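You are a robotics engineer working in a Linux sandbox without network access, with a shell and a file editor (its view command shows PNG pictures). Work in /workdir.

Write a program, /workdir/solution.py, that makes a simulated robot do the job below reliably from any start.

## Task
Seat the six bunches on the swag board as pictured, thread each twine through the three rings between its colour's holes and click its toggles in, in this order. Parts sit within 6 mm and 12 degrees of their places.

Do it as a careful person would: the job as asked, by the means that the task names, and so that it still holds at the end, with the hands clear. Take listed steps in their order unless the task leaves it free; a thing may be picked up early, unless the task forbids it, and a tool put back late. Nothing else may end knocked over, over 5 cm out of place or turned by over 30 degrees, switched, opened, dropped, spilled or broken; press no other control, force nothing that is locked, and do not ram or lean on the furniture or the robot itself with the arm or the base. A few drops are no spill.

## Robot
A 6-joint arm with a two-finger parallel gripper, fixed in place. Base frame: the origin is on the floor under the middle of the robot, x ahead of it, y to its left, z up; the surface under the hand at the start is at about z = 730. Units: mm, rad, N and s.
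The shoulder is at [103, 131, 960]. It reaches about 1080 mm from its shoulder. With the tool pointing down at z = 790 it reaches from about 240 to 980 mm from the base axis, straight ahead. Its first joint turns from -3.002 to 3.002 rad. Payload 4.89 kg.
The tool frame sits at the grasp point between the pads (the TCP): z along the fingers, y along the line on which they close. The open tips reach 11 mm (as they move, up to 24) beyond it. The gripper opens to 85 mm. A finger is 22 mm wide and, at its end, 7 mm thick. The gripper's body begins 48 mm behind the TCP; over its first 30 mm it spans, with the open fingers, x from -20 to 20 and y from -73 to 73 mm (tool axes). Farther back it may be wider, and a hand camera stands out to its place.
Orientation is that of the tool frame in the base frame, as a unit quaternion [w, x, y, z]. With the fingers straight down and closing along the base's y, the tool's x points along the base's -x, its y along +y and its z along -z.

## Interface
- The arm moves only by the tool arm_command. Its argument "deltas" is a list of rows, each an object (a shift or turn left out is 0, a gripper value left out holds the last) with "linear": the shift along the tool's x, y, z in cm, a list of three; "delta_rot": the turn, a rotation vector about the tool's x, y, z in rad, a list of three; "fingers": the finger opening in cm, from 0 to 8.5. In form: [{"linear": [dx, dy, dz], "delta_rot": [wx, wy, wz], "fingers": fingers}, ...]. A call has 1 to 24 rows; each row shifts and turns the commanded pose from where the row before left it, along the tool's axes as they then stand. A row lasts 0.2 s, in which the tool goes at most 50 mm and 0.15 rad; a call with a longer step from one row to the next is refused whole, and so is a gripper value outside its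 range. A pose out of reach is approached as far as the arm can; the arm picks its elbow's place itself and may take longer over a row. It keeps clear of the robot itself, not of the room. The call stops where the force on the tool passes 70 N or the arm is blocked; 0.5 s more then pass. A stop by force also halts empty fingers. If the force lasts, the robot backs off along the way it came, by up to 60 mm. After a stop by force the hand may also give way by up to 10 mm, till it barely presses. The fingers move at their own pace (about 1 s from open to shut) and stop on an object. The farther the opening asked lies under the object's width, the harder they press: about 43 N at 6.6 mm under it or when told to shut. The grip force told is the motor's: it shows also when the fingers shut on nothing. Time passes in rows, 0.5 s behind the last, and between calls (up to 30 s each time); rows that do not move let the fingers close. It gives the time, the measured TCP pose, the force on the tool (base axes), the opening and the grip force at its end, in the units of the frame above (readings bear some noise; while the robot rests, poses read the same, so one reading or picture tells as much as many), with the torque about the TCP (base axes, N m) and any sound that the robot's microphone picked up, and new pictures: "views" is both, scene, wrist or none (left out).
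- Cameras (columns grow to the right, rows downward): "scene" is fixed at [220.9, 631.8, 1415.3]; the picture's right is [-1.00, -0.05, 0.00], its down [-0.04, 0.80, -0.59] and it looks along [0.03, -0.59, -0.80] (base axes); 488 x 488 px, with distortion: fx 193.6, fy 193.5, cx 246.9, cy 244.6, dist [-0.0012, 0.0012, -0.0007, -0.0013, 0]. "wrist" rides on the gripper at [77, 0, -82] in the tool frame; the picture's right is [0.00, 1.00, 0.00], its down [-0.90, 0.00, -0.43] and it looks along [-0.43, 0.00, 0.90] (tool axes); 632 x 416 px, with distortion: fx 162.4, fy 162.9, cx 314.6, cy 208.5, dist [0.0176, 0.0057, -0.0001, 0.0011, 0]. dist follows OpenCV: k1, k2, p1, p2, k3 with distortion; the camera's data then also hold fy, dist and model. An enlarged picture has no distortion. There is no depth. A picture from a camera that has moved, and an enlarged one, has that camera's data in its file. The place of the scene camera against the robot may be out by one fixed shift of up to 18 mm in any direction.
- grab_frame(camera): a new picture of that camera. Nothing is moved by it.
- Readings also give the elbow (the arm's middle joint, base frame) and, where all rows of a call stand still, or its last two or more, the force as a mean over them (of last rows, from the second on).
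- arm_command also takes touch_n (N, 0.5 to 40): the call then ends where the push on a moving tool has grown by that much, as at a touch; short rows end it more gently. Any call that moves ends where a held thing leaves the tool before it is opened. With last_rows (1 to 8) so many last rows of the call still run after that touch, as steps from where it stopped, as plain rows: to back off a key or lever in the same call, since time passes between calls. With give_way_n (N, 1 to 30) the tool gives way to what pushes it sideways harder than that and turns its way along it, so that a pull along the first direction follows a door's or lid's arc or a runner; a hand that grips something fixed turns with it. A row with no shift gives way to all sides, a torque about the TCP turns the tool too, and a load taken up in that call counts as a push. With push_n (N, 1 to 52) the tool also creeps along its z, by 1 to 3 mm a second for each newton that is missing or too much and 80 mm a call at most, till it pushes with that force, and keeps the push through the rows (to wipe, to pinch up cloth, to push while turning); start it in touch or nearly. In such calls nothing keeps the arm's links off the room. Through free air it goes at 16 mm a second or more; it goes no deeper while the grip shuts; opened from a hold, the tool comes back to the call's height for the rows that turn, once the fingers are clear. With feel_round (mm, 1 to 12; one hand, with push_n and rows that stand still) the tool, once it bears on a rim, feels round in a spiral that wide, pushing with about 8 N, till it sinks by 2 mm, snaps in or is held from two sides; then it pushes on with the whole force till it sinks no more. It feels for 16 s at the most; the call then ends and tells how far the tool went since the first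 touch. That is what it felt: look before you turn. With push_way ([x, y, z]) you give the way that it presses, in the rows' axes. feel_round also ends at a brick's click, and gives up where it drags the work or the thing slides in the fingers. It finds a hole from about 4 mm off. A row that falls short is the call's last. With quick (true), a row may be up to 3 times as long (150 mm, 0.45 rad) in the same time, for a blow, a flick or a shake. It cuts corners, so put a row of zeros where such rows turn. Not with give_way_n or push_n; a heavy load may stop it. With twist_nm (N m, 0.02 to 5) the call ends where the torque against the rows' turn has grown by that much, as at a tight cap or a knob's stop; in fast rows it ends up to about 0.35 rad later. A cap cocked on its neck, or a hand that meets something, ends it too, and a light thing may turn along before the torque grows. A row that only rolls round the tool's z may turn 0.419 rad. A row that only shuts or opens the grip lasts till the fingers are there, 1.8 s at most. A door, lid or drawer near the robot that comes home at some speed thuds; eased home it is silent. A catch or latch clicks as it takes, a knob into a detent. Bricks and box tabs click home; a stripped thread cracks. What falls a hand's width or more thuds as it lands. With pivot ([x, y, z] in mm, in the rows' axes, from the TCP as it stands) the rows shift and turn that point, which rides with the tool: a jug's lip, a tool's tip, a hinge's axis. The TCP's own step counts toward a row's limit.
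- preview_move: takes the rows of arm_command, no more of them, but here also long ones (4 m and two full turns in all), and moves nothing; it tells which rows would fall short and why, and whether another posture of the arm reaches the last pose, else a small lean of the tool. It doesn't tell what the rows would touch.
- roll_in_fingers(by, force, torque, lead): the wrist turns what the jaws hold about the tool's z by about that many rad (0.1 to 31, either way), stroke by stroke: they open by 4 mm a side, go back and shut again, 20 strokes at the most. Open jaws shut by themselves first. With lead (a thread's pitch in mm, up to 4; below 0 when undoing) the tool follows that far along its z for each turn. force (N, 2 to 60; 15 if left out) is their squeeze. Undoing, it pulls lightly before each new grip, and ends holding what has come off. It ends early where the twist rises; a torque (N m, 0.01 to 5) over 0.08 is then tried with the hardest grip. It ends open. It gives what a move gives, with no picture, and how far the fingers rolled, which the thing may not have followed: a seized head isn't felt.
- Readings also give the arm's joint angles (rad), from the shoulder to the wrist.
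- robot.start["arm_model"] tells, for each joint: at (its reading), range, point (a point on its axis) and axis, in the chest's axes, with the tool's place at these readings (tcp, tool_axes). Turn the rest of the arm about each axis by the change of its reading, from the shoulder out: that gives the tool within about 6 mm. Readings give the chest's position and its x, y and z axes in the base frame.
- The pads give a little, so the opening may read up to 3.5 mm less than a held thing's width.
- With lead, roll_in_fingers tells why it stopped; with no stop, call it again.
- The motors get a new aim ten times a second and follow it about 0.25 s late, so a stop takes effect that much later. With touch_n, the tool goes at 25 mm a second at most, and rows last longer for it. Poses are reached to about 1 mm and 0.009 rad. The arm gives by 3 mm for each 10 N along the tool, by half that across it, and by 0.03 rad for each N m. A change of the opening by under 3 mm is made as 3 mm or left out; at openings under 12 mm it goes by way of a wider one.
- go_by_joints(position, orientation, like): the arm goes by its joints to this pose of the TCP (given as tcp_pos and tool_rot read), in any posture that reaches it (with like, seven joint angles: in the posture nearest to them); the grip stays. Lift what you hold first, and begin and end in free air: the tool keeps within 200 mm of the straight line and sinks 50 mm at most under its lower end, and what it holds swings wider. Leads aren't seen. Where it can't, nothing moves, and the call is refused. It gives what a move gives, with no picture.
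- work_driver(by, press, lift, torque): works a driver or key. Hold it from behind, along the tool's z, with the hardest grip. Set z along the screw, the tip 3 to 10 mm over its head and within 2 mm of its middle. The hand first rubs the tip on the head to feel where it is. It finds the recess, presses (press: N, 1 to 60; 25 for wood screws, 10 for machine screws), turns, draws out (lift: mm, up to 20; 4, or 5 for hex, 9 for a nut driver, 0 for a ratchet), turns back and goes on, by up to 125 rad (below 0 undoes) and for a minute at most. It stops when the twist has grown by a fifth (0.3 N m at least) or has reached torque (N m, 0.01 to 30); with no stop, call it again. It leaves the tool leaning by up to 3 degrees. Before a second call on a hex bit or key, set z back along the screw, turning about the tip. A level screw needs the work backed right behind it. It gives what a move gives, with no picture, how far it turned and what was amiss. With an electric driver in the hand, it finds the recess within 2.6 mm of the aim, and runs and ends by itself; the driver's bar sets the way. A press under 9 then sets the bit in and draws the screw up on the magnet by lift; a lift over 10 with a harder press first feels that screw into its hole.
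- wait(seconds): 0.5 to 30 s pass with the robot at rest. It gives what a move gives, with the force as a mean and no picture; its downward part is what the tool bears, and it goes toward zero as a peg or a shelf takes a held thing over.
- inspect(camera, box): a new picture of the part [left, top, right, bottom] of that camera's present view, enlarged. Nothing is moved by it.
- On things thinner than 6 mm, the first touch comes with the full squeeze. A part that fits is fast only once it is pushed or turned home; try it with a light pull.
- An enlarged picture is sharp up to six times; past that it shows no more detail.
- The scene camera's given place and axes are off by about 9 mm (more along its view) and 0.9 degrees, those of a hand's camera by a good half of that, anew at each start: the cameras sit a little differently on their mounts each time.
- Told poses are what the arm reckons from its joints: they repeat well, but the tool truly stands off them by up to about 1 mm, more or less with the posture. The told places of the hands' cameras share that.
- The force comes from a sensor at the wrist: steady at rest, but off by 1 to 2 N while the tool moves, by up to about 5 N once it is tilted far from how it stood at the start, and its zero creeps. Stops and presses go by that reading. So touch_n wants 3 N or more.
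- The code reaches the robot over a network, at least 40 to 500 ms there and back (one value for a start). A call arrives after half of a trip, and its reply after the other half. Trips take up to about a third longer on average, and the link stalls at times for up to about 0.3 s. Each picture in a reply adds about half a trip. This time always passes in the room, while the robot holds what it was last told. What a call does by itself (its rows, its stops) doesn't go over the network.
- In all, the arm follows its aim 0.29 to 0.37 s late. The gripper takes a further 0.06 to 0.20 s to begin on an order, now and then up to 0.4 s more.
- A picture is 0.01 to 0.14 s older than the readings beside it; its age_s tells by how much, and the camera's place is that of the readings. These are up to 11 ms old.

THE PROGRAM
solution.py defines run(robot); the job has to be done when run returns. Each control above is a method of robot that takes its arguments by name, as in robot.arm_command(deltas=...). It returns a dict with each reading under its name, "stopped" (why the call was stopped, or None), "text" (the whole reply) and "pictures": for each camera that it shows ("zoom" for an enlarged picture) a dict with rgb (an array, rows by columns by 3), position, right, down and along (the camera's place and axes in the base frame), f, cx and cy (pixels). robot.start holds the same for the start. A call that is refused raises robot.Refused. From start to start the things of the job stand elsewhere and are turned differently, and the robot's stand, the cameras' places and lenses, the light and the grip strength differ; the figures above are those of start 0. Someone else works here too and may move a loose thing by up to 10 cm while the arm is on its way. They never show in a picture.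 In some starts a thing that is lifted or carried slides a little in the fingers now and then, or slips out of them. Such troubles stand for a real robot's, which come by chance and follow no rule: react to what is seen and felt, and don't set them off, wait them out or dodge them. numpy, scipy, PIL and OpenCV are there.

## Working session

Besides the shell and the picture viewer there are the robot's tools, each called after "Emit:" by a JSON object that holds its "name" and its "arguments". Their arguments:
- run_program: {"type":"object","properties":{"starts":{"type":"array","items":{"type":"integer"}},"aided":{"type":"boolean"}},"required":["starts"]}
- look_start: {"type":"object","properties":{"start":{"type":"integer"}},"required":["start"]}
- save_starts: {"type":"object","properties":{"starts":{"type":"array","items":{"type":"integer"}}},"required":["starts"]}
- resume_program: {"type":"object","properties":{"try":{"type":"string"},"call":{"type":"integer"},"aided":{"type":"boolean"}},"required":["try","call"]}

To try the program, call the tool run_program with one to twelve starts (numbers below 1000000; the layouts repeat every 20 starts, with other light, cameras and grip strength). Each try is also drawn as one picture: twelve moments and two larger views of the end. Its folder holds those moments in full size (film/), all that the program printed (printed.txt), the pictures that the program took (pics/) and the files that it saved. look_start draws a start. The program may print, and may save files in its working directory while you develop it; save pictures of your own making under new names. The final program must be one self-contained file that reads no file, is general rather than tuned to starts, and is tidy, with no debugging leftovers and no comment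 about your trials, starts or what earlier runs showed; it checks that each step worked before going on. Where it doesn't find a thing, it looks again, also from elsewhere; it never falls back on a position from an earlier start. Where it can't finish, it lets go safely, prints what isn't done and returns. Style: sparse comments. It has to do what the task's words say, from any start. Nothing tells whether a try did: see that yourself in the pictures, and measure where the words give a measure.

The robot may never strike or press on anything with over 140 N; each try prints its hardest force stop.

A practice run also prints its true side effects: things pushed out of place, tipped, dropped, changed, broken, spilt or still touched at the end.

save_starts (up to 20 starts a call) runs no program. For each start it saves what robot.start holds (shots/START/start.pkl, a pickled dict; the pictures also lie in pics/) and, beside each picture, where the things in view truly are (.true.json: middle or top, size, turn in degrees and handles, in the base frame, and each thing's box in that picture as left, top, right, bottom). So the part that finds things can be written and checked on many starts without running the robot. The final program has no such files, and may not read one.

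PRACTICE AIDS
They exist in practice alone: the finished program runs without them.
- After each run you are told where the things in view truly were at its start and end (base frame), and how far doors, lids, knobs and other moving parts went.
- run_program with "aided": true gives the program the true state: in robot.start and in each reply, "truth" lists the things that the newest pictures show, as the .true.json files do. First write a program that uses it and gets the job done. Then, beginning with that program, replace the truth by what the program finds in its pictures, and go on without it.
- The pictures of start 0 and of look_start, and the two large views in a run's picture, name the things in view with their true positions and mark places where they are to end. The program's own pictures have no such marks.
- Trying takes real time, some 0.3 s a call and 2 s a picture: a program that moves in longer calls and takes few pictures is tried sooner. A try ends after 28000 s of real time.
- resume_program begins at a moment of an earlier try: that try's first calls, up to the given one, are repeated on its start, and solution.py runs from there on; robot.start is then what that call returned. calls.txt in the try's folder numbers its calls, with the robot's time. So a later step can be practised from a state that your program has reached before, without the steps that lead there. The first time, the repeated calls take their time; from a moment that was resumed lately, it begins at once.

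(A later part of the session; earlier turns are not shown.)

```bash
cd /workdir && cat src/a_core.py src/b_board.py src/c_bunch.py
```

```text
"""Seat six bunches on the swag board, thread both twines and click their toggles in.

Work is done in the board's frame, in mm: u along the board toward the blue end,
v toward the rail with the holes, z up from the board's face.
"""
from functools import cached_property

import cv2
import numpy as np
from scipy import ndimage
from scipy.optimize import least_squares
from scipy.spatial.transform import Rotation

BOARD_HALF = (410.0, 180.0)
BOARD_THICKNESS = 11.0
TABLE_HEIGHT = 730.0
RAIL_TOP = 16.0
RAIL_EDGE = 141.4
# Boxes as (u0, u1, v0, v1, top): the rail with the holes, the rail with the notches.
RAILS = ((-380.0, 380.0, RAIL_EDGE, 174.0, RAIL_TOP), (-320.0, 320.0, 90.0, 100.0, 13.0))
HOLE_V = 158.0
HOLES = (("red", -345.0), ("red", -28.0), ("blue", 28.0), ("blue", 345.0))
DISC_RADIUS = 12.4
SLOTS = (-275.0, -185.0, -95.0, 95.0, 185.0, 275.0)
SEAT_V = 128.0
RING_RADIUS, RING_TUBE, RING_HEIGHT = 15.5, 2.6, 18.2

TIP = 24.0
FINGER_HALF_WIDTH, FINGER_THICKNESS = 11.0, 7.0
CAMERA_IN_TOOL = np.array([77.0, 0.0, -82.0])
UP = np.array([0.0, 0.0, 1.0])


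class Failed(Exception):
    pass


def vec(*values):
    return np.array(values, float)


def unit(v):
    return v / np.linalg.norm(v)


def turn(rotvec):
    return cv2.Rodrigues(np.asarray(rotvec, float))[0]


def rotvec_of(matrix):
    return Rotation.from_matrix(matrix).as_rotvec()


def rot_x(angle):
    return turn((angle, 0, 0))


def rot_y(angle):
    return turn((0, angle, 0))


def rot_z(angle):
    return turn((0, 0, angle))


def wrap(angle):
    return (angle + np.pi) % (2 * np.pi) - np.pi


def heading(direction):
    return float(np.arctan2(direction[1], direction[0]))


def pointing_down(yaw, tilt=0.0, roll=0.0):
    """Tool axes with the camera's side toward yaw; a positive tilt swings the tips to that side."""
    return rot_z(yaw) @ np.diag([1.0, -1.0, -1.0]) @ rot_x(roll) @ rot_y(tilt)


class Frame:
    """A level frame within the robot's base frame."""

    def __init__(self, origin=(0, 0, 0), yaw=0.0):
        self.origin, self.yaw, self.axes = np.array(origin, float), yaw, rot_z(yaw)

    def from_base(self, points):
        return (np.asarray(points, float) - self.origin) @ self.axes

    def to_base(self, points):
        return np.asarray(points, float) @ self.axes.T + self.origin


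class View:
    """A picture with its camera's pose in a frame, corrected by the camera's mounting error."""

    def __init__(self, picture, frame, mount=np.zeros(6), hand=()):
        self.picture, self.rgb, self.hand = picture, picture["rgb"], hand
        told = np.array([picture["right"], picture["down"], picture["along"]], float).T
        left, _, right = np.linalg.svd(told)
        told = left @ right
        self.eye = frame.from_base(picture["position"] + told @ mount[:3])
        self.axes = frame.axes.T @ told @ turn(mount[3:])
        self.f = picture["f"]
        self.centre = vec(picture["cx"], picture["cy"])
        self.dist = picture.get("dist")

    def project(self, points):
        local = (np.asarray(points, float) - self.eye) @ self.axes
        flat = local[..., :2] / np.maximum(local[..., 2:], 1e-3)
        if self.dist is not None:
            r2 = np.minimum((flat ** 2).sum(-1, keepdims=True), 9.0)
            flat = flat * (1 + self.dist[0] * r2 + self.dist[1] * r2 ** 2)
        return self.centre + self.f * flat

    def rays(self, pixels):
        flat = (np.asarray(pixels, float) - self.centre) / self.f
        return np.concatenate([flat, np.ones_like(flat[..., :1])], -1) @ self.axes.T

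    def on_level(self, pixels, z):
        rays = self.rays(pixels)
        return self.eye + rays * (z - self.eye[2]) / rays[..., 2:]

    def on_plane(self, pixels, point, normal):
        rays = self.rays(pixels)
        return self.eye + rays * ((point - self.eye) @ normal) / (rays @ normal)[..., None]

    def shows(self, pixels, margin=1):
        height, width = self.rgb.shape[:2]
        x, y = pixels[..., 0], pixels[..., 1]
        return (x >= margin) & (y >= margin) & (x < width - 1 - margin) & (y < height - 1 - margin)

    def scale_at(self, point):
        """Pixels to the millimetre."""
        return self.f / max((point - self.eye) @ self.axes[:, 2], 1.0)

    @cached_property
    def logs(self):
        return np.log(cv2.GaussianBlur(self.rgb.astype(np.float32), (0, 0), 0.9) + 6)

    @cached_property
    def free(self):
        """1 where the hand does not hide the scene."""
        return 1 - self.covered_by(self.hand)

    def covered_by(self, solids):
        mask = np.zeros(self.rgb.shape[:2], np.uint8)
        for corners in solids:
            cv2.fillConvexPoly(mask, cv2.convexHull(np.int32(np.round(np.clip(self.project(corners), -9999, 9999)))), 1)
        return np.float32(mask)

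    @cached_property
    def edges(self):
        """Thin edges as (cos, sin) of twice their normal's angle, weighted by how distinct they are."""
        red, green, blue = np.moveaxis(cv2.GaussianBlur(self.logs, (0, 0), 0.8), -1, 0)
        layers = np.dstack([0.3 * red + 0.5 * green + 0.2 * blue, 2 * (red - green), 1.5 * (green - blue)])
        dx, dy = cv2.Sobel(layers, -1, 1, 0) / 8, cv2.Sobel(layers, -1, 0, 1) / 8
        xx, yy, xy = (dx * dx).sum(-1), (dy * dy).sum(-1), (dx * dy).sum(-1)
        size, angle = np.sqrt(xx + yy), 0.5 * np.arctan2(2 * xy, xx - yy)
        pixels = np.stack(np.meshgrid(np.arange(size.shape[1]), np.arange(size.shape[0])), -1)
        across = np.stack([np.cos(angle), np.sin(angle)], -1)
        crest = (size >= self.sample(size, pixels + across)) & (size >= self.sample(size, pixels - across))
        weight = crest * size ** 2 / (size ** 2 + (1.5 * np.median(size) + 0.006) ** 2)
        weight *= cv2.erode(self.free, np.ones((5, 5)))
        return np.float32(np.dstack([weight * np.cos(2 * angle), weight * np.sin(2 * angle)]))

    def sample(self, image, pixels):
        flat = np.clip(pixels.reshape(-1, 2), -9, 9999).astype(np.float32)
        padded = np.pad(flat, ((0, -len(flat) % 1024), (0, 0))).reshape(-1, 1024, 2)
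        values = cv2.remap(image, padded, None, cv2.INTER_LINEAR, borderMode=cv2.BORDER_REPLICATE)
        return values.reshape(-1, *image.shape[2:])[:len(flat)].reshape(pixels.shape[:-1] + image.shape[2:])


def floor_under(points):
    """The height of the board's face or, beside it, of the table."""
    return np.where((np.abs(points[..., :2]) < BOARD_HALF).all(-1), 0.0, -BOARD_THICKNESS)


def box_corners(xs, ys, zs):
    return vec(*[(x, y, z) for x in xs for y in ys for z in zs])


def level_grid(low, high, cell, z):
    x, y = np.meshgrid(np.arange(low[0], high[0], cell), np.arange(low[1], high[1], cell))
    return np.stack([x, y, np.full_like(x, z, dtype=float)], -1)


# ---------------------------------------------------------------- finding the board

def board_guesses(views):
    """Likely frames of the board: a pale wooden oblong with the blue table all round it."""
    cell, reach = 10.0, 1300.0
    z = TABLE_HEIGHT + BOARD_THICKNESS
    grid = level_grid((-reach, -reach), (reach, reach), cell, z)
    inside, around = np.zeros((2,) + grid.shape[:2], np.float32)
    for view in views:
        pixels = view.project(grid)
        red, green, blue = np.moveaxis(view.sample(view.logs, pixels), -1, 0)
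        seen = view.shows(pixels) & (np.maximum(red, blue) > np.log(55))
        wood = (red - blue > 0.2) & (red - green < 0.3)
        table = (blue - red > 0.25) & (blue - green > 0.12)
        inside += seen * (wood - 2.0 * table - 0.2 * ~wood)
        around += seen * (table - 1.0 * wood - 0.3 * ~table)
    window = level_grid((-550, -550), (551, 551), cell, 0)
    guesses = []
    for yaw in np.radians(np.arange(0, 180, 3)):
        beyond = (np.abs((window @ rot_z(yaw))[..., :2]) - BOARD_HALF).max(-1)
        score = (cv2.filter2D(inside, -1, np.float32(beyond < 0), borderType=cv2.BORDER_CONSTANT)
                 + cv2.filter2D(around, -1, np.float32((beyond > 5) & (beyond < 75)), borderType=cv2.BORDER_CONSTANT))
        score[np.linalg.norm(grid[..., :2], axis=-1) > 950] = -np.inf
        best = np.unravel_index(score.argmax(), score.shape)
        facing = yaw if grid[best] @ rot_z(yaw)[:, 1] < 0 else yaw + np.pi
        guesses.append((score[best], Frame(grid[best], wrap(facing))))
    distinct = []
    for _, frame in sorted(guesses, key=lambda guess: -guess[0]):
        if all(np.linalg.norm(frame.origin - other.origin) > 150 or abs(wrap(frame.yaw - other.yaw)) > 0.4
               for other in distinct):
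            distinct.append(frame)
    return distinct[:3]


def dye(view, colour):
    """How strongly each pixel leans to a twine's colour; wood lies well under zero."""
    red, green, blue = np.moveaxis(view.logs, -1, 0)
    if colour == "blue":
        return blue - 0.5 * (red + green) - 0.12
    return red + 0.9 * blue - 1.9 * green - 0.36


def find_discs(view, colour):
    """The coloured discs round the holes, each as (middle, pixels on its rim)."""
    strength = dye(view, colour)
    outlines, _ = cv2.findContours(np.uint8(strength > 0), cv2.RETR_LIST, cv2.CHAIN_APPROX_NONE)
    angles = np.linspace(0, 2 * np.pi, 48, endpoint=False)
    spokes = np.stack([np.cos(angles), np.sin(angles), 0 * angles], -1)
    radii = np.linspace(DISC_RADIUS - 3.5, DISC_RADIUS + 3.0, 40)
    discs = []
    for outline in outlines:
        pixels = outline[:, 0].astype(float)
        if len(pixels) < 16 or not view.shows(pixels).all():
            continue
        rim = view.on_level(pixels, RAIL_TOP)
        middle = (rim.min(0) + rim.max(0)) / 2
        spread = np.linalg.norm(rim - middle, axis=1)
        if abs(spread.mean() - DISC_RADIUS) > 2.5 or spread.std() > 1.3:
            continue
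        profile = view.sample(strength, view.project(middle + spokes[:, None] * radii[:, None]))
        inner, outer = profile[:, :5].mean(1, keepdims=True), profile[:, -4:].mean(1, keepdims=True)
        share = np.clip((profile - outer) / np.maximum(inner - outer, 1e-3), 0, 1).mean(1)
        edge = middle + spokes * (radii[0] + share * (radii[-1] - radii[0]))[:, None]
        discs.append((middle, view.project(edge)))
    return discs


def hole_place(index):
    return vec(HOLES[index][1], HOLE_V, RAIL_TOP)


def frame_from_discs(views, frame):
    """The board's frame from three or more of its four discs, or None."""
    found = {colour: [middle for view in views for middle, _ in find_discs(view, colour)]
             for colour in ("red", "blue")}
    best = (2, 0.0, None)
    for first, second in ((0, 2), (0, 3), (1, 3)):
        for red in found["red"]:
            for blue in found["blue"]:
                span = HOLES[second][1] - HOLES[first][1]
                misfit = abs(np.linalg.norm(blue - red) / span - 1)
                if misfit > 0.07:
                    continue
                along = (blue - red) / span
                middle = red - along * HOLES[first][1]
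                count = sum(any(np.linalg.norm(middle + along * u - other) < 14 for other in found[colour])
                            for colour, u in HOLES)
                if (count, -misfit) > best[:2]:
                    yaw = heading(along)
                    origin = middle - rot_z(yaw) @ vec(0, HOLE_V, RAIL_TOP)
                    best = (count, -misfit, Frame(frame.to_base(origin), frame.yaw + yaw))
    return best[2]


def calibrate(sightings, frame):
    """The board's frame and the camera's mounting error that best explain (picture, hole, rim) sightings."""
    def unpack(x):
        return Frame(frame.origin + x[6:9], frame.yaw + x[9]), x[:6]

    def misfits(x):
        trial, mount = unpack(x)
        rims = [np.linalg.norm(View(picture, trial, mount).on_level(rim, RAIL_TOP) - hole_place(hole), axis=1)
                for picture, hole, rim in sightings]
        return np.concatenate([np.concatenate(rims) - x[10], x[:3] / 20, x[3:6] * 5])

    fit = least_squares(misfits, np.r_[np.zeros(10), DISC_RADIUS], loss="soft_l1", f_scale=0.4,
                        x_scale=[1, 1, 1, 0.01, 0.01, 0.01, 1, 1, 1, 0.01, 1])
    return (*unpack(fit.x), float(np.median(np.abs(fit.fun))))


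# ---------------------------------------------------------------- seeing the bunches

# Brightness, red over green and blue over green, as logarithms relative to the board.
LEAVES = {"teal": (-0.3, -0.62, 0.21), "white": (-0.1, -0.17, 0.2), "red": (-1.3, 0.9, 0.2),
          "green": (-0.25, -0.42, -0.26), "purple": (-0.7, 0.2, 0.85), "black": (-0.8, -0.29, 0.25)}
BACKGROUNDS = ((-0.1, 0.0, 0.0), (-0.7, 0.0, 0.0), (-0.35, 0.22, -0.1), (-0.45, -0.38, 0.5), (-0.3, -0.7, 0.85))
LEAF_OFFSET = vec(-88.0, 0.0, -6.0)


def spin(roll, pitch, yaw):
    """Axes for arrays of angles; x heads toward yaw and rises by pitch."""
    return Rotation.from_euler("xyz", np.stack([roll, -pitch, yaw], -1)).as_matrix()


class Part:
    """A rigid thing: place is (u, v, z, roll, pitch, yaw), and its x axis leads to the ring or the pin."""

    def __init__(self, place, score=0.0):
        self.place, self.score = np.array(place, float), score
        self.middle, self.axes = self.place[:3], spin(*self.place[3:])
        self.roll, self.pitch, self.yaw = self.place[3:]
        self.axis = self.axes[:, 0]

    def at(self, points):
        return self.middle + np.asarray(points, float) @ self.axes.T

    def carried(self, before, after):
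        roll, pitch, yaw = Rotation.from_matrix(after.axes @ before.axes.T @ self.axes).as_euler("xyz")
        return Part((*after.from_tool(before.to_tool(self.middle)), roll, -pitch, yaw), self.score)


def search(score, starts, spread, rounds, count=160):
    """Climb to the best of score(places) by sampling ever more closely round the best places so far."""
    random = np.random.default_rng(0)
    places = np.atleast_2d(starts)
    for shrink in np.geomspace(1, 0.12, rounds):
        drawn = places[random.integers(len(places), size=count)]
        drawn = drawn + shrink * spread * random.normal(size=drawn.shape) * (random.random(drawn.shape) < 0.6)
        pool = np.vstack([places, places.mean(0), drawn])
        scores = score(pool)
        order = np.argsort(-scores)[:8]
        places = pool[order]
    return places[0], float(scores[order[0]])


def bunch_tubes():
    """Ring, collar and stem as tube sections (middle, direction, radius), about the ring's middle."""
    tubes = [(RING_RADIUS * vec(np.cos(a), 0, np.sin(a)), vec(-np.sin(a), 0, np.cos(a)), RING_TUBE)
             for a in np.radians(np.arange(-165, 166, 10))]
    tubes += [(vec(x, 0, -8.7), vec(1, 0, 0), 8.6) for x in np.linspace(-23.8, -19.4, 5)]
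    tubes += [(vec(x, 0, -8.7), vec(1, 0, 0), 5.9) for x in np.linspace(-53, -31, 14)]
    tubes += [(vec(x, 7.4 * np.sin(a), 7.4 * np.cos(a) - 8.7), vec(0, np.cos(a), -np.sin(a)), 0.0)
              for x in (-26.4, -17.2) for a in np.radians((-50, -30, 30, 50))]
    return [np.array(column) for column in zip(*tubes)]


BUNCH_TUBES = bunch_tubes()


def bunch_outline(view, places):
    """Pixels on the outline of a bunch at each of the places, and the outline's directions."""
    middles, directions, radii = BUNCH_TUBES
    axes = spin(*places[:, 3:].T).transpose(0, 2, 1)
    middles, directions = places[:, None, :3] + middles @ axes, directions @ axes
    aside = np.cross(directions, middles - view.eye)
    aside *= radii[:, None] / np.linalg.norm(aside, axis=-1, keepdims=True)
    runs = view.project(middles + directions) - view.project(middles)
    return view.project(np.hstack([middles + aside, middles - aside])), np.hstack([runs, runs])


def edge_match(views, near, blur):
    """A score for places of a bunch: how well its outline lies on edges, blurred by that many mm."""
    fields = []
    for view in views:
        sigma = max(blur * view.scale_at(near), 0.8)
        fields.append(cv2.GaussianBlur(view.edges, (0, 0), sigma) * sigma * 2.5)

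    def score(places):
        total = 0
        for view, field in zip(views, fields):
            pixels, runs = bunch_outline(view, places)
            found = view.sample(field, pixels) * view.shows(pixels)[..., None]
            x, y = runs[..., 0], runs[..., 1]
            agree = (found[..., 0] * (y * y - x * x) - found[..., 1] * 2 * x * y) / (x * x + y * y + 1e-6)
            total = total + np.clip(agree, -0.3, 1.0).mean(1)
        return total / len(views)
    return score


def fit_bunch(views, guess, reach=4.0, level=False):
    """Refine a bunch's place; level keeps its height and lean as they are."""
    place, loose = guess.place, vec(1, 1, 0, 0, 0, 1) if level else vec(1, 1, 0.7, 2.0, 0.7, 1)
    for blur in [blur for blur in (3.0, 1.4, 0.6) if blur < reach]:
        spread = min(reach, 2.2 * blur) * vec(1, 1, 1, 0.025, 0.025, 0.025) * loose
        place, score = search(edge_match(views, guess.middle, blur), place, spread, 7)
    return Part(place, score)


def bunch_round_leaves(view, leaves):
    """Likely places of the bunch whose leaves lie at that spot."""
    yaws, back, aside = np.meshgrid(np.radians(np.arange(-180, 180, 3)), np.arange(70, 108, 3.0),
                                    np.arange(-9, 10, 3.0), indexing="ij")
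    zero = 0 * yaws
    places = np.stack([leaves[0] + back * np.cos(yaws) - aside * np.sin(yaws),
                       leaves[1] + back * np.sin(yaws) + aside * np.cos(yaws),
                       zero + RING_HEIGHT, zero, zero, yaws], -1).reshape(len(yaws), -1, 6)
    score = edge_match([view], leaves, 1.4)
    scores = np.array([score(row) for row in places])
    best = scores.max(1)
    peaks = np.nonzero(best == ndimage.maximum_filter1d(best, 7, mode="wrap"))[0]
    fits = [fit_bunch([view], Part(places[i, scores[i].argmax()]), 2.5, level=True)
            for i in peaks[np.argsort(-best[peaks])[:3]]]
    return sorted(fits, key=lambda part: -part.score)


def tones(logs):
    return np.stack([logs[..., 1], logs[..., 0] - logs[..., 1], logs[..., 2] - logs[..., 1]], -1)


def board_tone(view):
    pixels = view.project(level_grid((-400, -175), (400, 135), 4, 0))
    seen = tones(view.sample(view.logs, pixels)[view.shows(pixels) & (view.sample(view.free, pixels) > 0.5)])
    wood = seen[(seen[:, 2] < -0.12) & (seen[:, 1] > 0) & (seen[:, 1] < 0.33)]
    return np.median(wood, 0) if len(wood) > 50 else vec(5.1, 0.15, -0.32)


def leaf_kinds(tone):
    """For each tone relative to the board: its index in LEAVES, or a higher one."""
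    kinds = vec(*LEAVES.values(), *BACKGROUNDS)
    return (((tone[..., None, :] - kinds) * vec(0.22, 1, 1)) ** 2).sum(-1).argmin(-1)


def find_leaves(views, name, low=(-520, -290), high=(520, 200)):
    """Spots where leaves of that colour lie, best first, each as (share of a disc they fill, spot)."""
    cell = 2.0
    grid = level_grid(low, high, cell, RING_HEIGHT + LEAF_OFFSET[2])
    votes, seen = np.zeros((2,) + grid.shape[:2], np.float32)
    for view in views:
        pixels = view.project(grid)
        shown = view.shows(pixels) * view.sample(view.free, pixels)
        tone = tones(view.sample(view.logs, pixels)) - board_tone(view)
        light = np.float32(tone[..., 0])
        rough = cv2.GaussianBlur(np.abs(light - cv2.medianBlur(light, 5)), (0, 0), 2)
        votes += shown * (leaf_kinds(tone) == list(LEAVES).index(name)) * np.clip(rough / 0.03 - 0.3, 0, 1)
        seen += shown
    filled = cv2.GaussianBlur(votes / np.maximum(seen, 1), (0, 0), 15 / cell)
    peaks = (filled == ndimage.maximum_filter(filled, 25)) & (filled > 0.16)
    return sorted(zip(filled[peaks], grid[peaks]), key=lambda peak: -peak[0])
```

```bash
cd /workdir && cat src/d_toggle.py src/e_arm.py
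```

```text
# ---------------------------------------------------------------- seeing the toggles

# Along a toggle's axis: where the twine enters, where the taper ends, the face, the end of the pin.
REAR, SHOULDER, FACE, PIN_END = -16.0, -9.7, 14.6, 25.0
TOGGLE_FLAT, TOGGLE_RIDGE, PIN_RADIUS = 6.5, 7.5, 3.0


def prism(*sections):
    return vec(*[(x, radius * np.sin(a), radius * np.cos(a)) for x, radius in sections
                 for a in np.radians(np.arange(0, 360, 60))])


TOGGLE_BODY = prism((REAR, 4.0), (SHOULDER, TOGGLE_RIDGE), (FACE, TOGGLE_RIDGE))
TOGGLE_PIN = prism((FACE, 3.2), (PIN_END, 3.2))
COMPASS = vec(*[(np.cos(a), np.sin(a)) for a in np.radians(np.arange(0, 360, 12))])


def ring_solids(rings, tube):
    solids = []
    for ring in rings:
        middles = ring.at([RING_RADIUS * vec(np.cos(a), 0, np.sin(a)) for a in np.radians(np.arange(0, 361, 20))])
        ball = tube * np.vstack([np.eye(3), -np.eye(3), box_corners(*[(-0.58, 0.58)] * 3)])
        solids += [np.vstack([a + ball, b + ball]) for a, b in zip(middles, middles[1:])]
    return solids


def twine_colour(view, colour):
    """From -1 to 1: whether each pixel has the twine's colour and is not the table."""
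    _, redness, blueness = np.moveaxis(tones(view.logs) - board_tone(view), -1, 0)
    if colour == "red":
        lead = np.minimum(redness + 0.9 * blueness - 0.36, 0.6 * redness - blueness + 0.1)
    else:
        pixels = np.stack(np.meshgrid(*[np.arange(size) for size in view.rgb.shape[1::-1]]), -1)
        outside = (np.abs(view.on_level(pixels, 0)[..., :2]) > vec(*BOARD_HALF) - 2).any(-1)
        lead = np.minimum(blueness - 0.5 * redness - np.where(outside, 0.92, 0.48), 0.05 - redness)
    return np.clip(lead / 0.1, 0, 1) + np.clip((lead + 0.1) / 0.08, -1, 0)


def toggle_evidence(view, colour, rings):
    """Like twine_colour, but neutral on the discs and where a ring or the hand may hide a toggle."""
    evidence = twine_colour(view, colour)
    circle = (DISC_RADIUS + 1.2) * np.c_[COMPASS, np.zeros(len(COMPASS))]
    discs = view.covered_by([hole_place(i) + circle for i, hole in enumerate(HOLES)
                             if hole[0] == colour and view.shows(view.project(hole_place(i)), -150)])
    near = [ring for ring in rings if view.shows(view.project(ring.middle), -150)]
    hidden = np.maximum(view.covered_by(ring_solids(near, RING_TUBE + 1.0)), 1 - view.free)
    return np.float32(np.where(evidence > 0, evidence * (1 - discs), evidence * (1 - hidden)))


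def outline_of(view, places, corners):
    """The outline of a convex solid at each of the places, as columns and rows."""
    pixels = view.project(places[:, None, :3] + corners @ spin(*places[:, 3:].T).transpose(0, 2, 1))
    outline = np.take_along_axis(pixels, (pixels @ COMPASS.T).argmax(1)[..., None], 1)
    return outline[:, None, :, 0], outline[:, None, :, 1]


def spans(x, y, rows):
    """From which column to which each of the rows runs within an outline."""
    share = (rows[..., None] - y) / (np.roll(y, -1, -1) - y + 1e-9)
    crossings, crosses = x + share * (np.roll(x, -1, -1) - x), (share >= 0) & (share <= 1)
    return np.where(crosses, crossings, 1e4).min(-1), np.where(crosses, crossings, -1e4).max(-1)


def silhouette_sum(view, running_sum, places, corners):
    """The sum of an image over a solid less what the pin hides, from the image's running sum along its rows."""
    x, y = outline_of(view, places, corners)
    top, height = y.min(-1), np.ptp(y, axis=-1)
    rows = top + height * (np.arange(40) + 0.5) / 40
    left, right = spans(x, y, rows)
    pin_left, pin_right = spans(*outline_of(view, places, TOGGLE_PIN), rows)
    facing = ((view.eye - places[:, :3]) * spin(*places[:, 3:].T)[..., 0]).sum(1, keepdims=True) > FACE
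    pin_left = np.clip(pin_left, left, right)
    pin_right = np.where(facing & (corners is TOGGLE_BODY), np.clip(pin_right, pin_left, right), pin_left)
    ends = np.stack([left, pin_left, pin_right, right]) - 0.5
    sums = view.sample(running_sum, np.stack([ends, np.broadcast_to(rows, ends.shape)], -1))
    return (sums[1] - sums[0] + sums[3] - sums[2]).mean(1) * height[:, 0]


class ToggleMatch:
    """A score for places of a toggle: the area of its colour that it covers less that of other colours."""

    def __init__(self, views, colour, rings, near):
        self.views, self.near = views, near
        self.evidence = [toggle_evidence(view, colour, rings) for view in views]
        for image in self.evidence:
            image[[0, -1]] = 0
        self.sums = [np.cumsum(image, 1) for image in self.evidence]
        self.coloured = [np.cumsum(np.maximum(image, 0), 1) for image in self.evidence]
        self.plain = [np.cumsum(np.minimum(image, 0), 1) for image in self.evidence]

    def area(self, images, places, corners=TOGGLE_BODY):
        return np.array([silhouette_sum(view, image, places, corners) / view.scale_at(self.near) ** 2
                         for view, image in zip(self.views, images)])

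    def __call__(self, places):
        lowest = places[:, 2] + np.minimum(SHOULDER * np.sin(places[:, 4]), FACE * np.sin(places[:, 4]))
        sunk = np.maximum(floor_under(places) + 6.0 * np.cos(places[:, 4]) - lowest, 0)
        return self.area(self.sums, places).mean(0) - 30 * sunk

    def quality(self, place):
        """Near 1 if every view shows the toggle's colour all over the toggle."""
        places = np.array([place])
        coloured, plain = self.area(self.coloured, places), self.area(self.plain, places)
        return float(((coloured + plain) / np.maximum(coloured - plain, 150)).min())

    def sense(self, place):
        """Above 0 if the twine leaves the toggle at its rear, below 0 if at its pin."""
        places = np.array([place])
        twine, pin = prism((REAR - 1, 2.5), (REAR - 7, 3.5)), prism((FACE + 3, 2.5), (FACE + 9, 3.5))
        return float((self.area(self.coloured, places, twine) - self.area(self.coloured, places, pin)).mean())


def fit_toggle(match, start, reach=4.0):
    spread = vec(1, 1, 1, 0.04, 0.06, 0.06)
    place, _ = search(match, start, reach * spread, 8, 80)
    rolled = [search(match, (*place[:3], roll, *place[4:]), spread, 6, 60) for roll in (-0.35, 0, 0.35)]
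    place, _ = search(match, max(rolled, key=lambda fit: fit[1])[0], 0.7 * spread * vec(1, 1, 1, 4, 1, 1), 9, 80)
    return Part(place, match.quality(place))


def toggle_spots(view, colour, rings, z=TOGGLE_FLAT):
    """Where a view shows patches of that colour which are too thick for twine, thickest first."""
    thickness = cv2.distanceTransform(np.uint8(toggle_evidence(view, colour, rings) > 0.3), cv2.DIST_L2, 5)
    rows, columns = np.nonzero(thickness > 1.5)
    spots = view.on_level(np.c_[columns, rows], z)
    radii = thickness[rows, columns] * ((spots - view.eye) @ view.axes[:, 2]) / view.f
    found = []
    while len(radii) and radii.max() > 3.0 and len(found) < 12:
        around = np.linalg.norm(spots - spots[radii.argmax()], axis=1) < 22
        found.append(np.average(spots[around], axis=0, weights=radii[around] ** 3))
        spots, radii = spots[~around], radii[~around]
    return found


def lying_flat(toggle):
    """The toggle set square on the board or on the rail, or None if it does not lie so."""
    for floor in (floor_under(toggle.middle), RAIL_TOP):
        if abs(toggle.middle[2] - floor - TOGGLE_FLAT - 0.5) < 3.0 and abs(toggle.pitch) < 0.14:
            return Part((*toggle.middle[:2], floor + TOGGLE_FLAT, 0, 0, toggle.yaw), toggle.score)
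    return None


def end_for_end(toggle):
    """The same body with its pin where the twine is."""
    return Part((*toggle.at((FACE + REAR, 0, 0)), -toggle.roll, -toggle.pitch, toggle.yaw + np.pi), toggle.score)


def toggle_at_spot(views, colour, rings, spot):
    """The toggle near a spot seen in the first view, whatever its height and direction."""
    match = ToggleMatch(views, colour, rings, spot)
    ray = (views[0].eye - spot) / (views[0].eye - spot)[2]
    places = vec(*[(*(spot + ray * (z - spot[2]) + along * vec(np.cos(yaw), np.sin(yaw), 0)), 0, pitch, yaw)
                   for z, pitch in ((floor_under(spot) + 6.5, 0), (12, -0.4), (12, 0.4), (17, -0.8), (17, 0.8),
                                    (21, 0), (31, -1.5))
                   for yaw in np.radians(np.arange(0, 360, 15)) for along in (-7, 0, 7)])
    first = fit_toggle(match, places[np.argmax(match(places))])
    second = fit_toggle(match, end_for_end(first).place, 2.0)
    toggle = max(first, second, key=lambda part: match(part.place[None])[0] + 2 * match.sense(part.place))
    if flat := lying_flat(toggle):
        return Part(search(match, flat.place, vec(1, 1, 0, 0, 0, 0.05), 6, 60)[0], toggle.score)
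    return toggle


# ---------------------------------------------------------------- the arm

WRIST_LENGTH, WRIST_ASIDE, WRIST_LINK = 242.0, 134.0, 100.0
TWIST_LIMIT = 3.0
FOREARM_HEIGHT = 92.0


class Pose:
    """Where the middle of the shut fingertips is, and how the tool is turned (see pointing_down)."""

    def __init__(self, tip, yaw, tilt=0.0, roll=0.0):
        self.tip, self.angles = np.array(tip, float), vec(yaw, tilt, roll)
        self.axes = pointing_down(yaw, tilt, roll)
        self.tcp = self.tip - TIP * self.axes[:, 2]

    @classmethod
    def of(cls, tip, axes):
        yaw = heading(np.cross(UP, axes[:, 1]))
        rest = pointing_down(yaw).T @ axes
        return cls(tip, yaw, np.arctan2(rest[0, 2], rest[0, 0]), np.arctan2(rest[2, 1], rest[1, 1]))

    @classmethod
    def viewing(cls, target, distance, yaw, slant=0.0, tilt=0.0, roll=0.0):
        """The camera is that far from the target; a positive slant puts it toward the fingers in the picture."""
        axes = pointing_down(yaw, tilt, roll)
        eye = target - distance * axes @ vec(-np.sin(slant), 0, np.cos(slant))
        return cls(eye + axes @ (TIP * UP - CAMERA_IN_TOOL), yaw, tilt, roll)

    def at(self, tip):
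        return Pose(tip, *self.angles)

    def shifted(self, shift):
        return self.at(self.tip + shift)

    def at_height(self, z):
        return self.at(vec(self.tip[0], self.tip[1], z))

    def at_least(self, z):
        return self.at_height(max(self.tip[2], z))

    def is_near(self, other):
        return np.linalg.norm(self.tip - other.tip) < 1.5 and np.abs(self.axes - other.axes).max() < 0.03

    def to_tool(self, points):
        return (points - self.tip) @ self.axes

    def from_tool(self, points):
        return self.tip + points @ self.axes.T

    def hand(self, opening):
        """The gripper as convex solids."""
        gap, solids = opening / 2, []
        for side in (-1, 1):
            pad = box_corners((-11.3, 11.3), (gap - 0.3, gap + 7.5), (0.3, -38))
            back = np.vstack([box_corners((-9, 9), (gap + 5, gap + 13), (-10,)),
                              box_corners((-14, 14), (gap + 3, gap + 22), (-40,))])
            links = np.vstack([box_corners((-20, 20), (gap - 1, gap + 36), (-36,)),
                               box_corners((-22, 22), (0, 75), (-85,))])
            solids += [self.from_tool(part * vec(1, side, 1)) for part in (pad, back, links)]
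        return solids


class Arm:
    def __init__(self, robot):
        self.robot, self.frame, self.mount = robot, Frame(), np.zeros(6)
        self.lens = robot.start["pictures"]["wrist"]
        self.shoulder = np.array(robot.start["arm_model"]["point"][0], float)
        self.snaps = 0
        self.read(robot.start)
        self.aim = self.pose

    def read(self, reply):
        self.reply = reply
        w, x, y, z = reply["tool_rot"]
        axes = self.frame.axes.T @ Rotation.from_quat([x, y, z, w]).as_matrix()
        self.pose = Pose.of(self.frame.from_base(reply["tcp_pos"]) + TIP * axes[:, 2], axes)
        self.force = np.array(reply["force"]) @ self.frame.axes
        self.opening = reply["opening"]
        self.snaps += any(line.startswith("heard") and "snap" in line for line in reply["text"].splitlines())
        return reply

    def use_frame(self, frame):
        tip, (yaw, tilt, roll) = self.frame.to_base(self.aim.tip), self.aim.angles
        self.aim = Pose(frame.from_base(tip), yaw + self.frame.yaw - frame.yaw, tilt, roll)
        self.frame = frame
        self.read(self.reply)

    def wrist(self, pose):
        """The middle of the wrist, and the direction from there to the forearm's end."""
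        middle = pose.tcp - WRIST_LENGTH * pose.axes[:, 2]
        x, y, _ = middle - self.frame.from_base(self.shoulder)
        pan = np.arctan2(y, x) - np.arcsin(min(WRIST_ASIDE / np.hypot(x, y), 1))
        return middle, unit(np.cross(vec(-np.sin(pan), np.cos(pan), 0), pose.axes[:, 2]))

    def twist(self, pose):
        """How far the last joint is from the middle of its range."""
        inward = self.wrist(pose)[1] @ pose.axes
        return float(np.arctan2(inward[1], inward[0]))

    def in_range(self, pose):
        twist = self.twist(pose)
        return Pose(pose.tip, pose.angles[0] - twist + np.clip(twist, -TWIST_LIMIT, TWIST_LIMIT), *pose.angles[1:])

    def can(self, *goals):
        """Whether the arm can go through the goals with its forearm well above the work."""
        if any(middle[2] + WRIST_LINK * inward[2] < FOREARM_HEIGHT for middle, inward in map(self.wrist, goals)):
            return False
        rows = self.rows(self.route(goals, 250.0, 0.55))
        return len(rows) <= 24 and "short" not in self.robot.preview_move(deltas=rows)["text"]

    def path(self, start, goal, step, turn_step):
        change = goal.angles - start.angles
        twisted = self.twist(goal) - self.twist(start)
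        change[0] = twisted + wrap(change[0] - twisted)
        way = np.linalg.norm(goal.tip - start.tip) + TIP * np.abs(change[1:]).sum()
        way += TIP * abs(change[0]) * max(np.abs(start.angles[1:]).sum(), np.abs(goal.angles[1:]).sum())
        count = int(np.ceil(max(way / step, np.abs(change).sum() / turn_step, 1)))
        return [Pose(start.tip + (goal.tip - start.tip) * share, *(start.angles + change * share))
                for share in np.arange(1, count + 1) / count]

    def route(self, goals, step, turn_step):
        poses = [self.aim]
        for goal in goals:
            poses += self.path(poses[-1], goal, step, turn_step)
        return poses

    @staticmethod
    def rows(poses):
        return [{"linear": ((b.tcp - a.tcp) @ a.axes / 10).tolist(), "delta_rot": rotvec_of(a.axes.T @ b.axes).tolist()}
                for a, b in zip(poses, poses[1:])]

    def move(self, *goals, step=40.0, turn_step=0.14, fingers=None, **options):
        """Go through the goals; True if the tool got there without being stopped."""
        poses = self.route(goals, step, turn_step)
        rows = self.rows(poses) + ([] if options else [{}])
        if fingers is not None:
            rows[0]["fingers"] = fingers / 10
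        for first in range(0, len(rows), 24):
            reply = self.read(self.robot.arm_command(deltas=rows[first:first + 24], **options))
            aim = poses[min(first + 24, len(poses) - 1)]
            off, tilted = self.pose.tip - aim.tip, rotvec_of(self.pose.axes @ aim.axes.T)
            if reply["stopped"] or np.linalg.norm(off) > 3.5 or np.linalg.norm(tilted) > 0.04:
                pressing = not reply["stopped"] and np.linalg.norm(self.force) > 7
                self.aim = aim if pressing else self.pose
                return False
        self.aim = Pose.of(aim.tip + 0.5 * off, turn(0.3 * tilted) @ aim.axes)
        return True

    def feel_round(self, way):
        """Push that way and feel round in a spiral till the held thing sinks in."""
        self.read(self.robot.arm_command(deltas=[{}], push_n=8, feel_round=5, push_way=(way @ self.aim.axes).tolist()))
        self.aim = self.pose

    def set_fingers(self, opening):
        self.read(self.robot.arm_command(deltas=[{"fingers": opening / 10}]))
        return self.opening

    def wait(self, seconds=0.5):
        return self.read(self.robot.wait(seconds=seconds))

    def camera(self):
        """A view without a picture, for where the hand camera now stands."""
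        start = self.robot.start
        w, x, y, z = start["tool_rot"]
        change = self.frame.axes @ self.pose.axes @ Rotation.from_quat([x, y, z, w]).as_matrix().T
        moved = {name: change @ self.lens[name] for name in ("right", "down", "along")}
        moved["position"] = self.frame.to_base(self.pose.tcp) + change @ (self.lens["position"] - start["tcp_pos"])
        return View({**self.lens, **moved}, self.frame, self.mount)

    def look(self, points=None, margin=0.0):
        """The hand camera's picture, enlarged to the given points and a margin round them."""
        if points is None:
            return self.view_of(self.robot.grab_frame(camera="wrist")["pictures"]["wrist"])
        points = np.atleast_2d(points)
        pixels = self.camera().project(np.vstack([points + margin * side for side in np.vstack([np.eye(3), -np.eye(3)])]))
        size = np.array(self.lens["rgb"].shape[1::-1], float)
        low, high = np.clip(pixels.min(0), 0, size), np.clip(pixels.max(0), 0, size)
        half = size / 2 * np.clip(((high - low) / size).max(), 1 / 6, 1)
        middle = np.clip((low + high) / 2, half, size - half)
        box = [int(round(value)) for value in (*(middle - half), *(middle + half))]
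        return self.view_of(self.robot.inspect(camera="wrist", box=box)["pictures"]["zoom"])

    def view_of(self, picture):
        return View(picture, self.frame, self.mount, self.pose.hand(self.opening))
```

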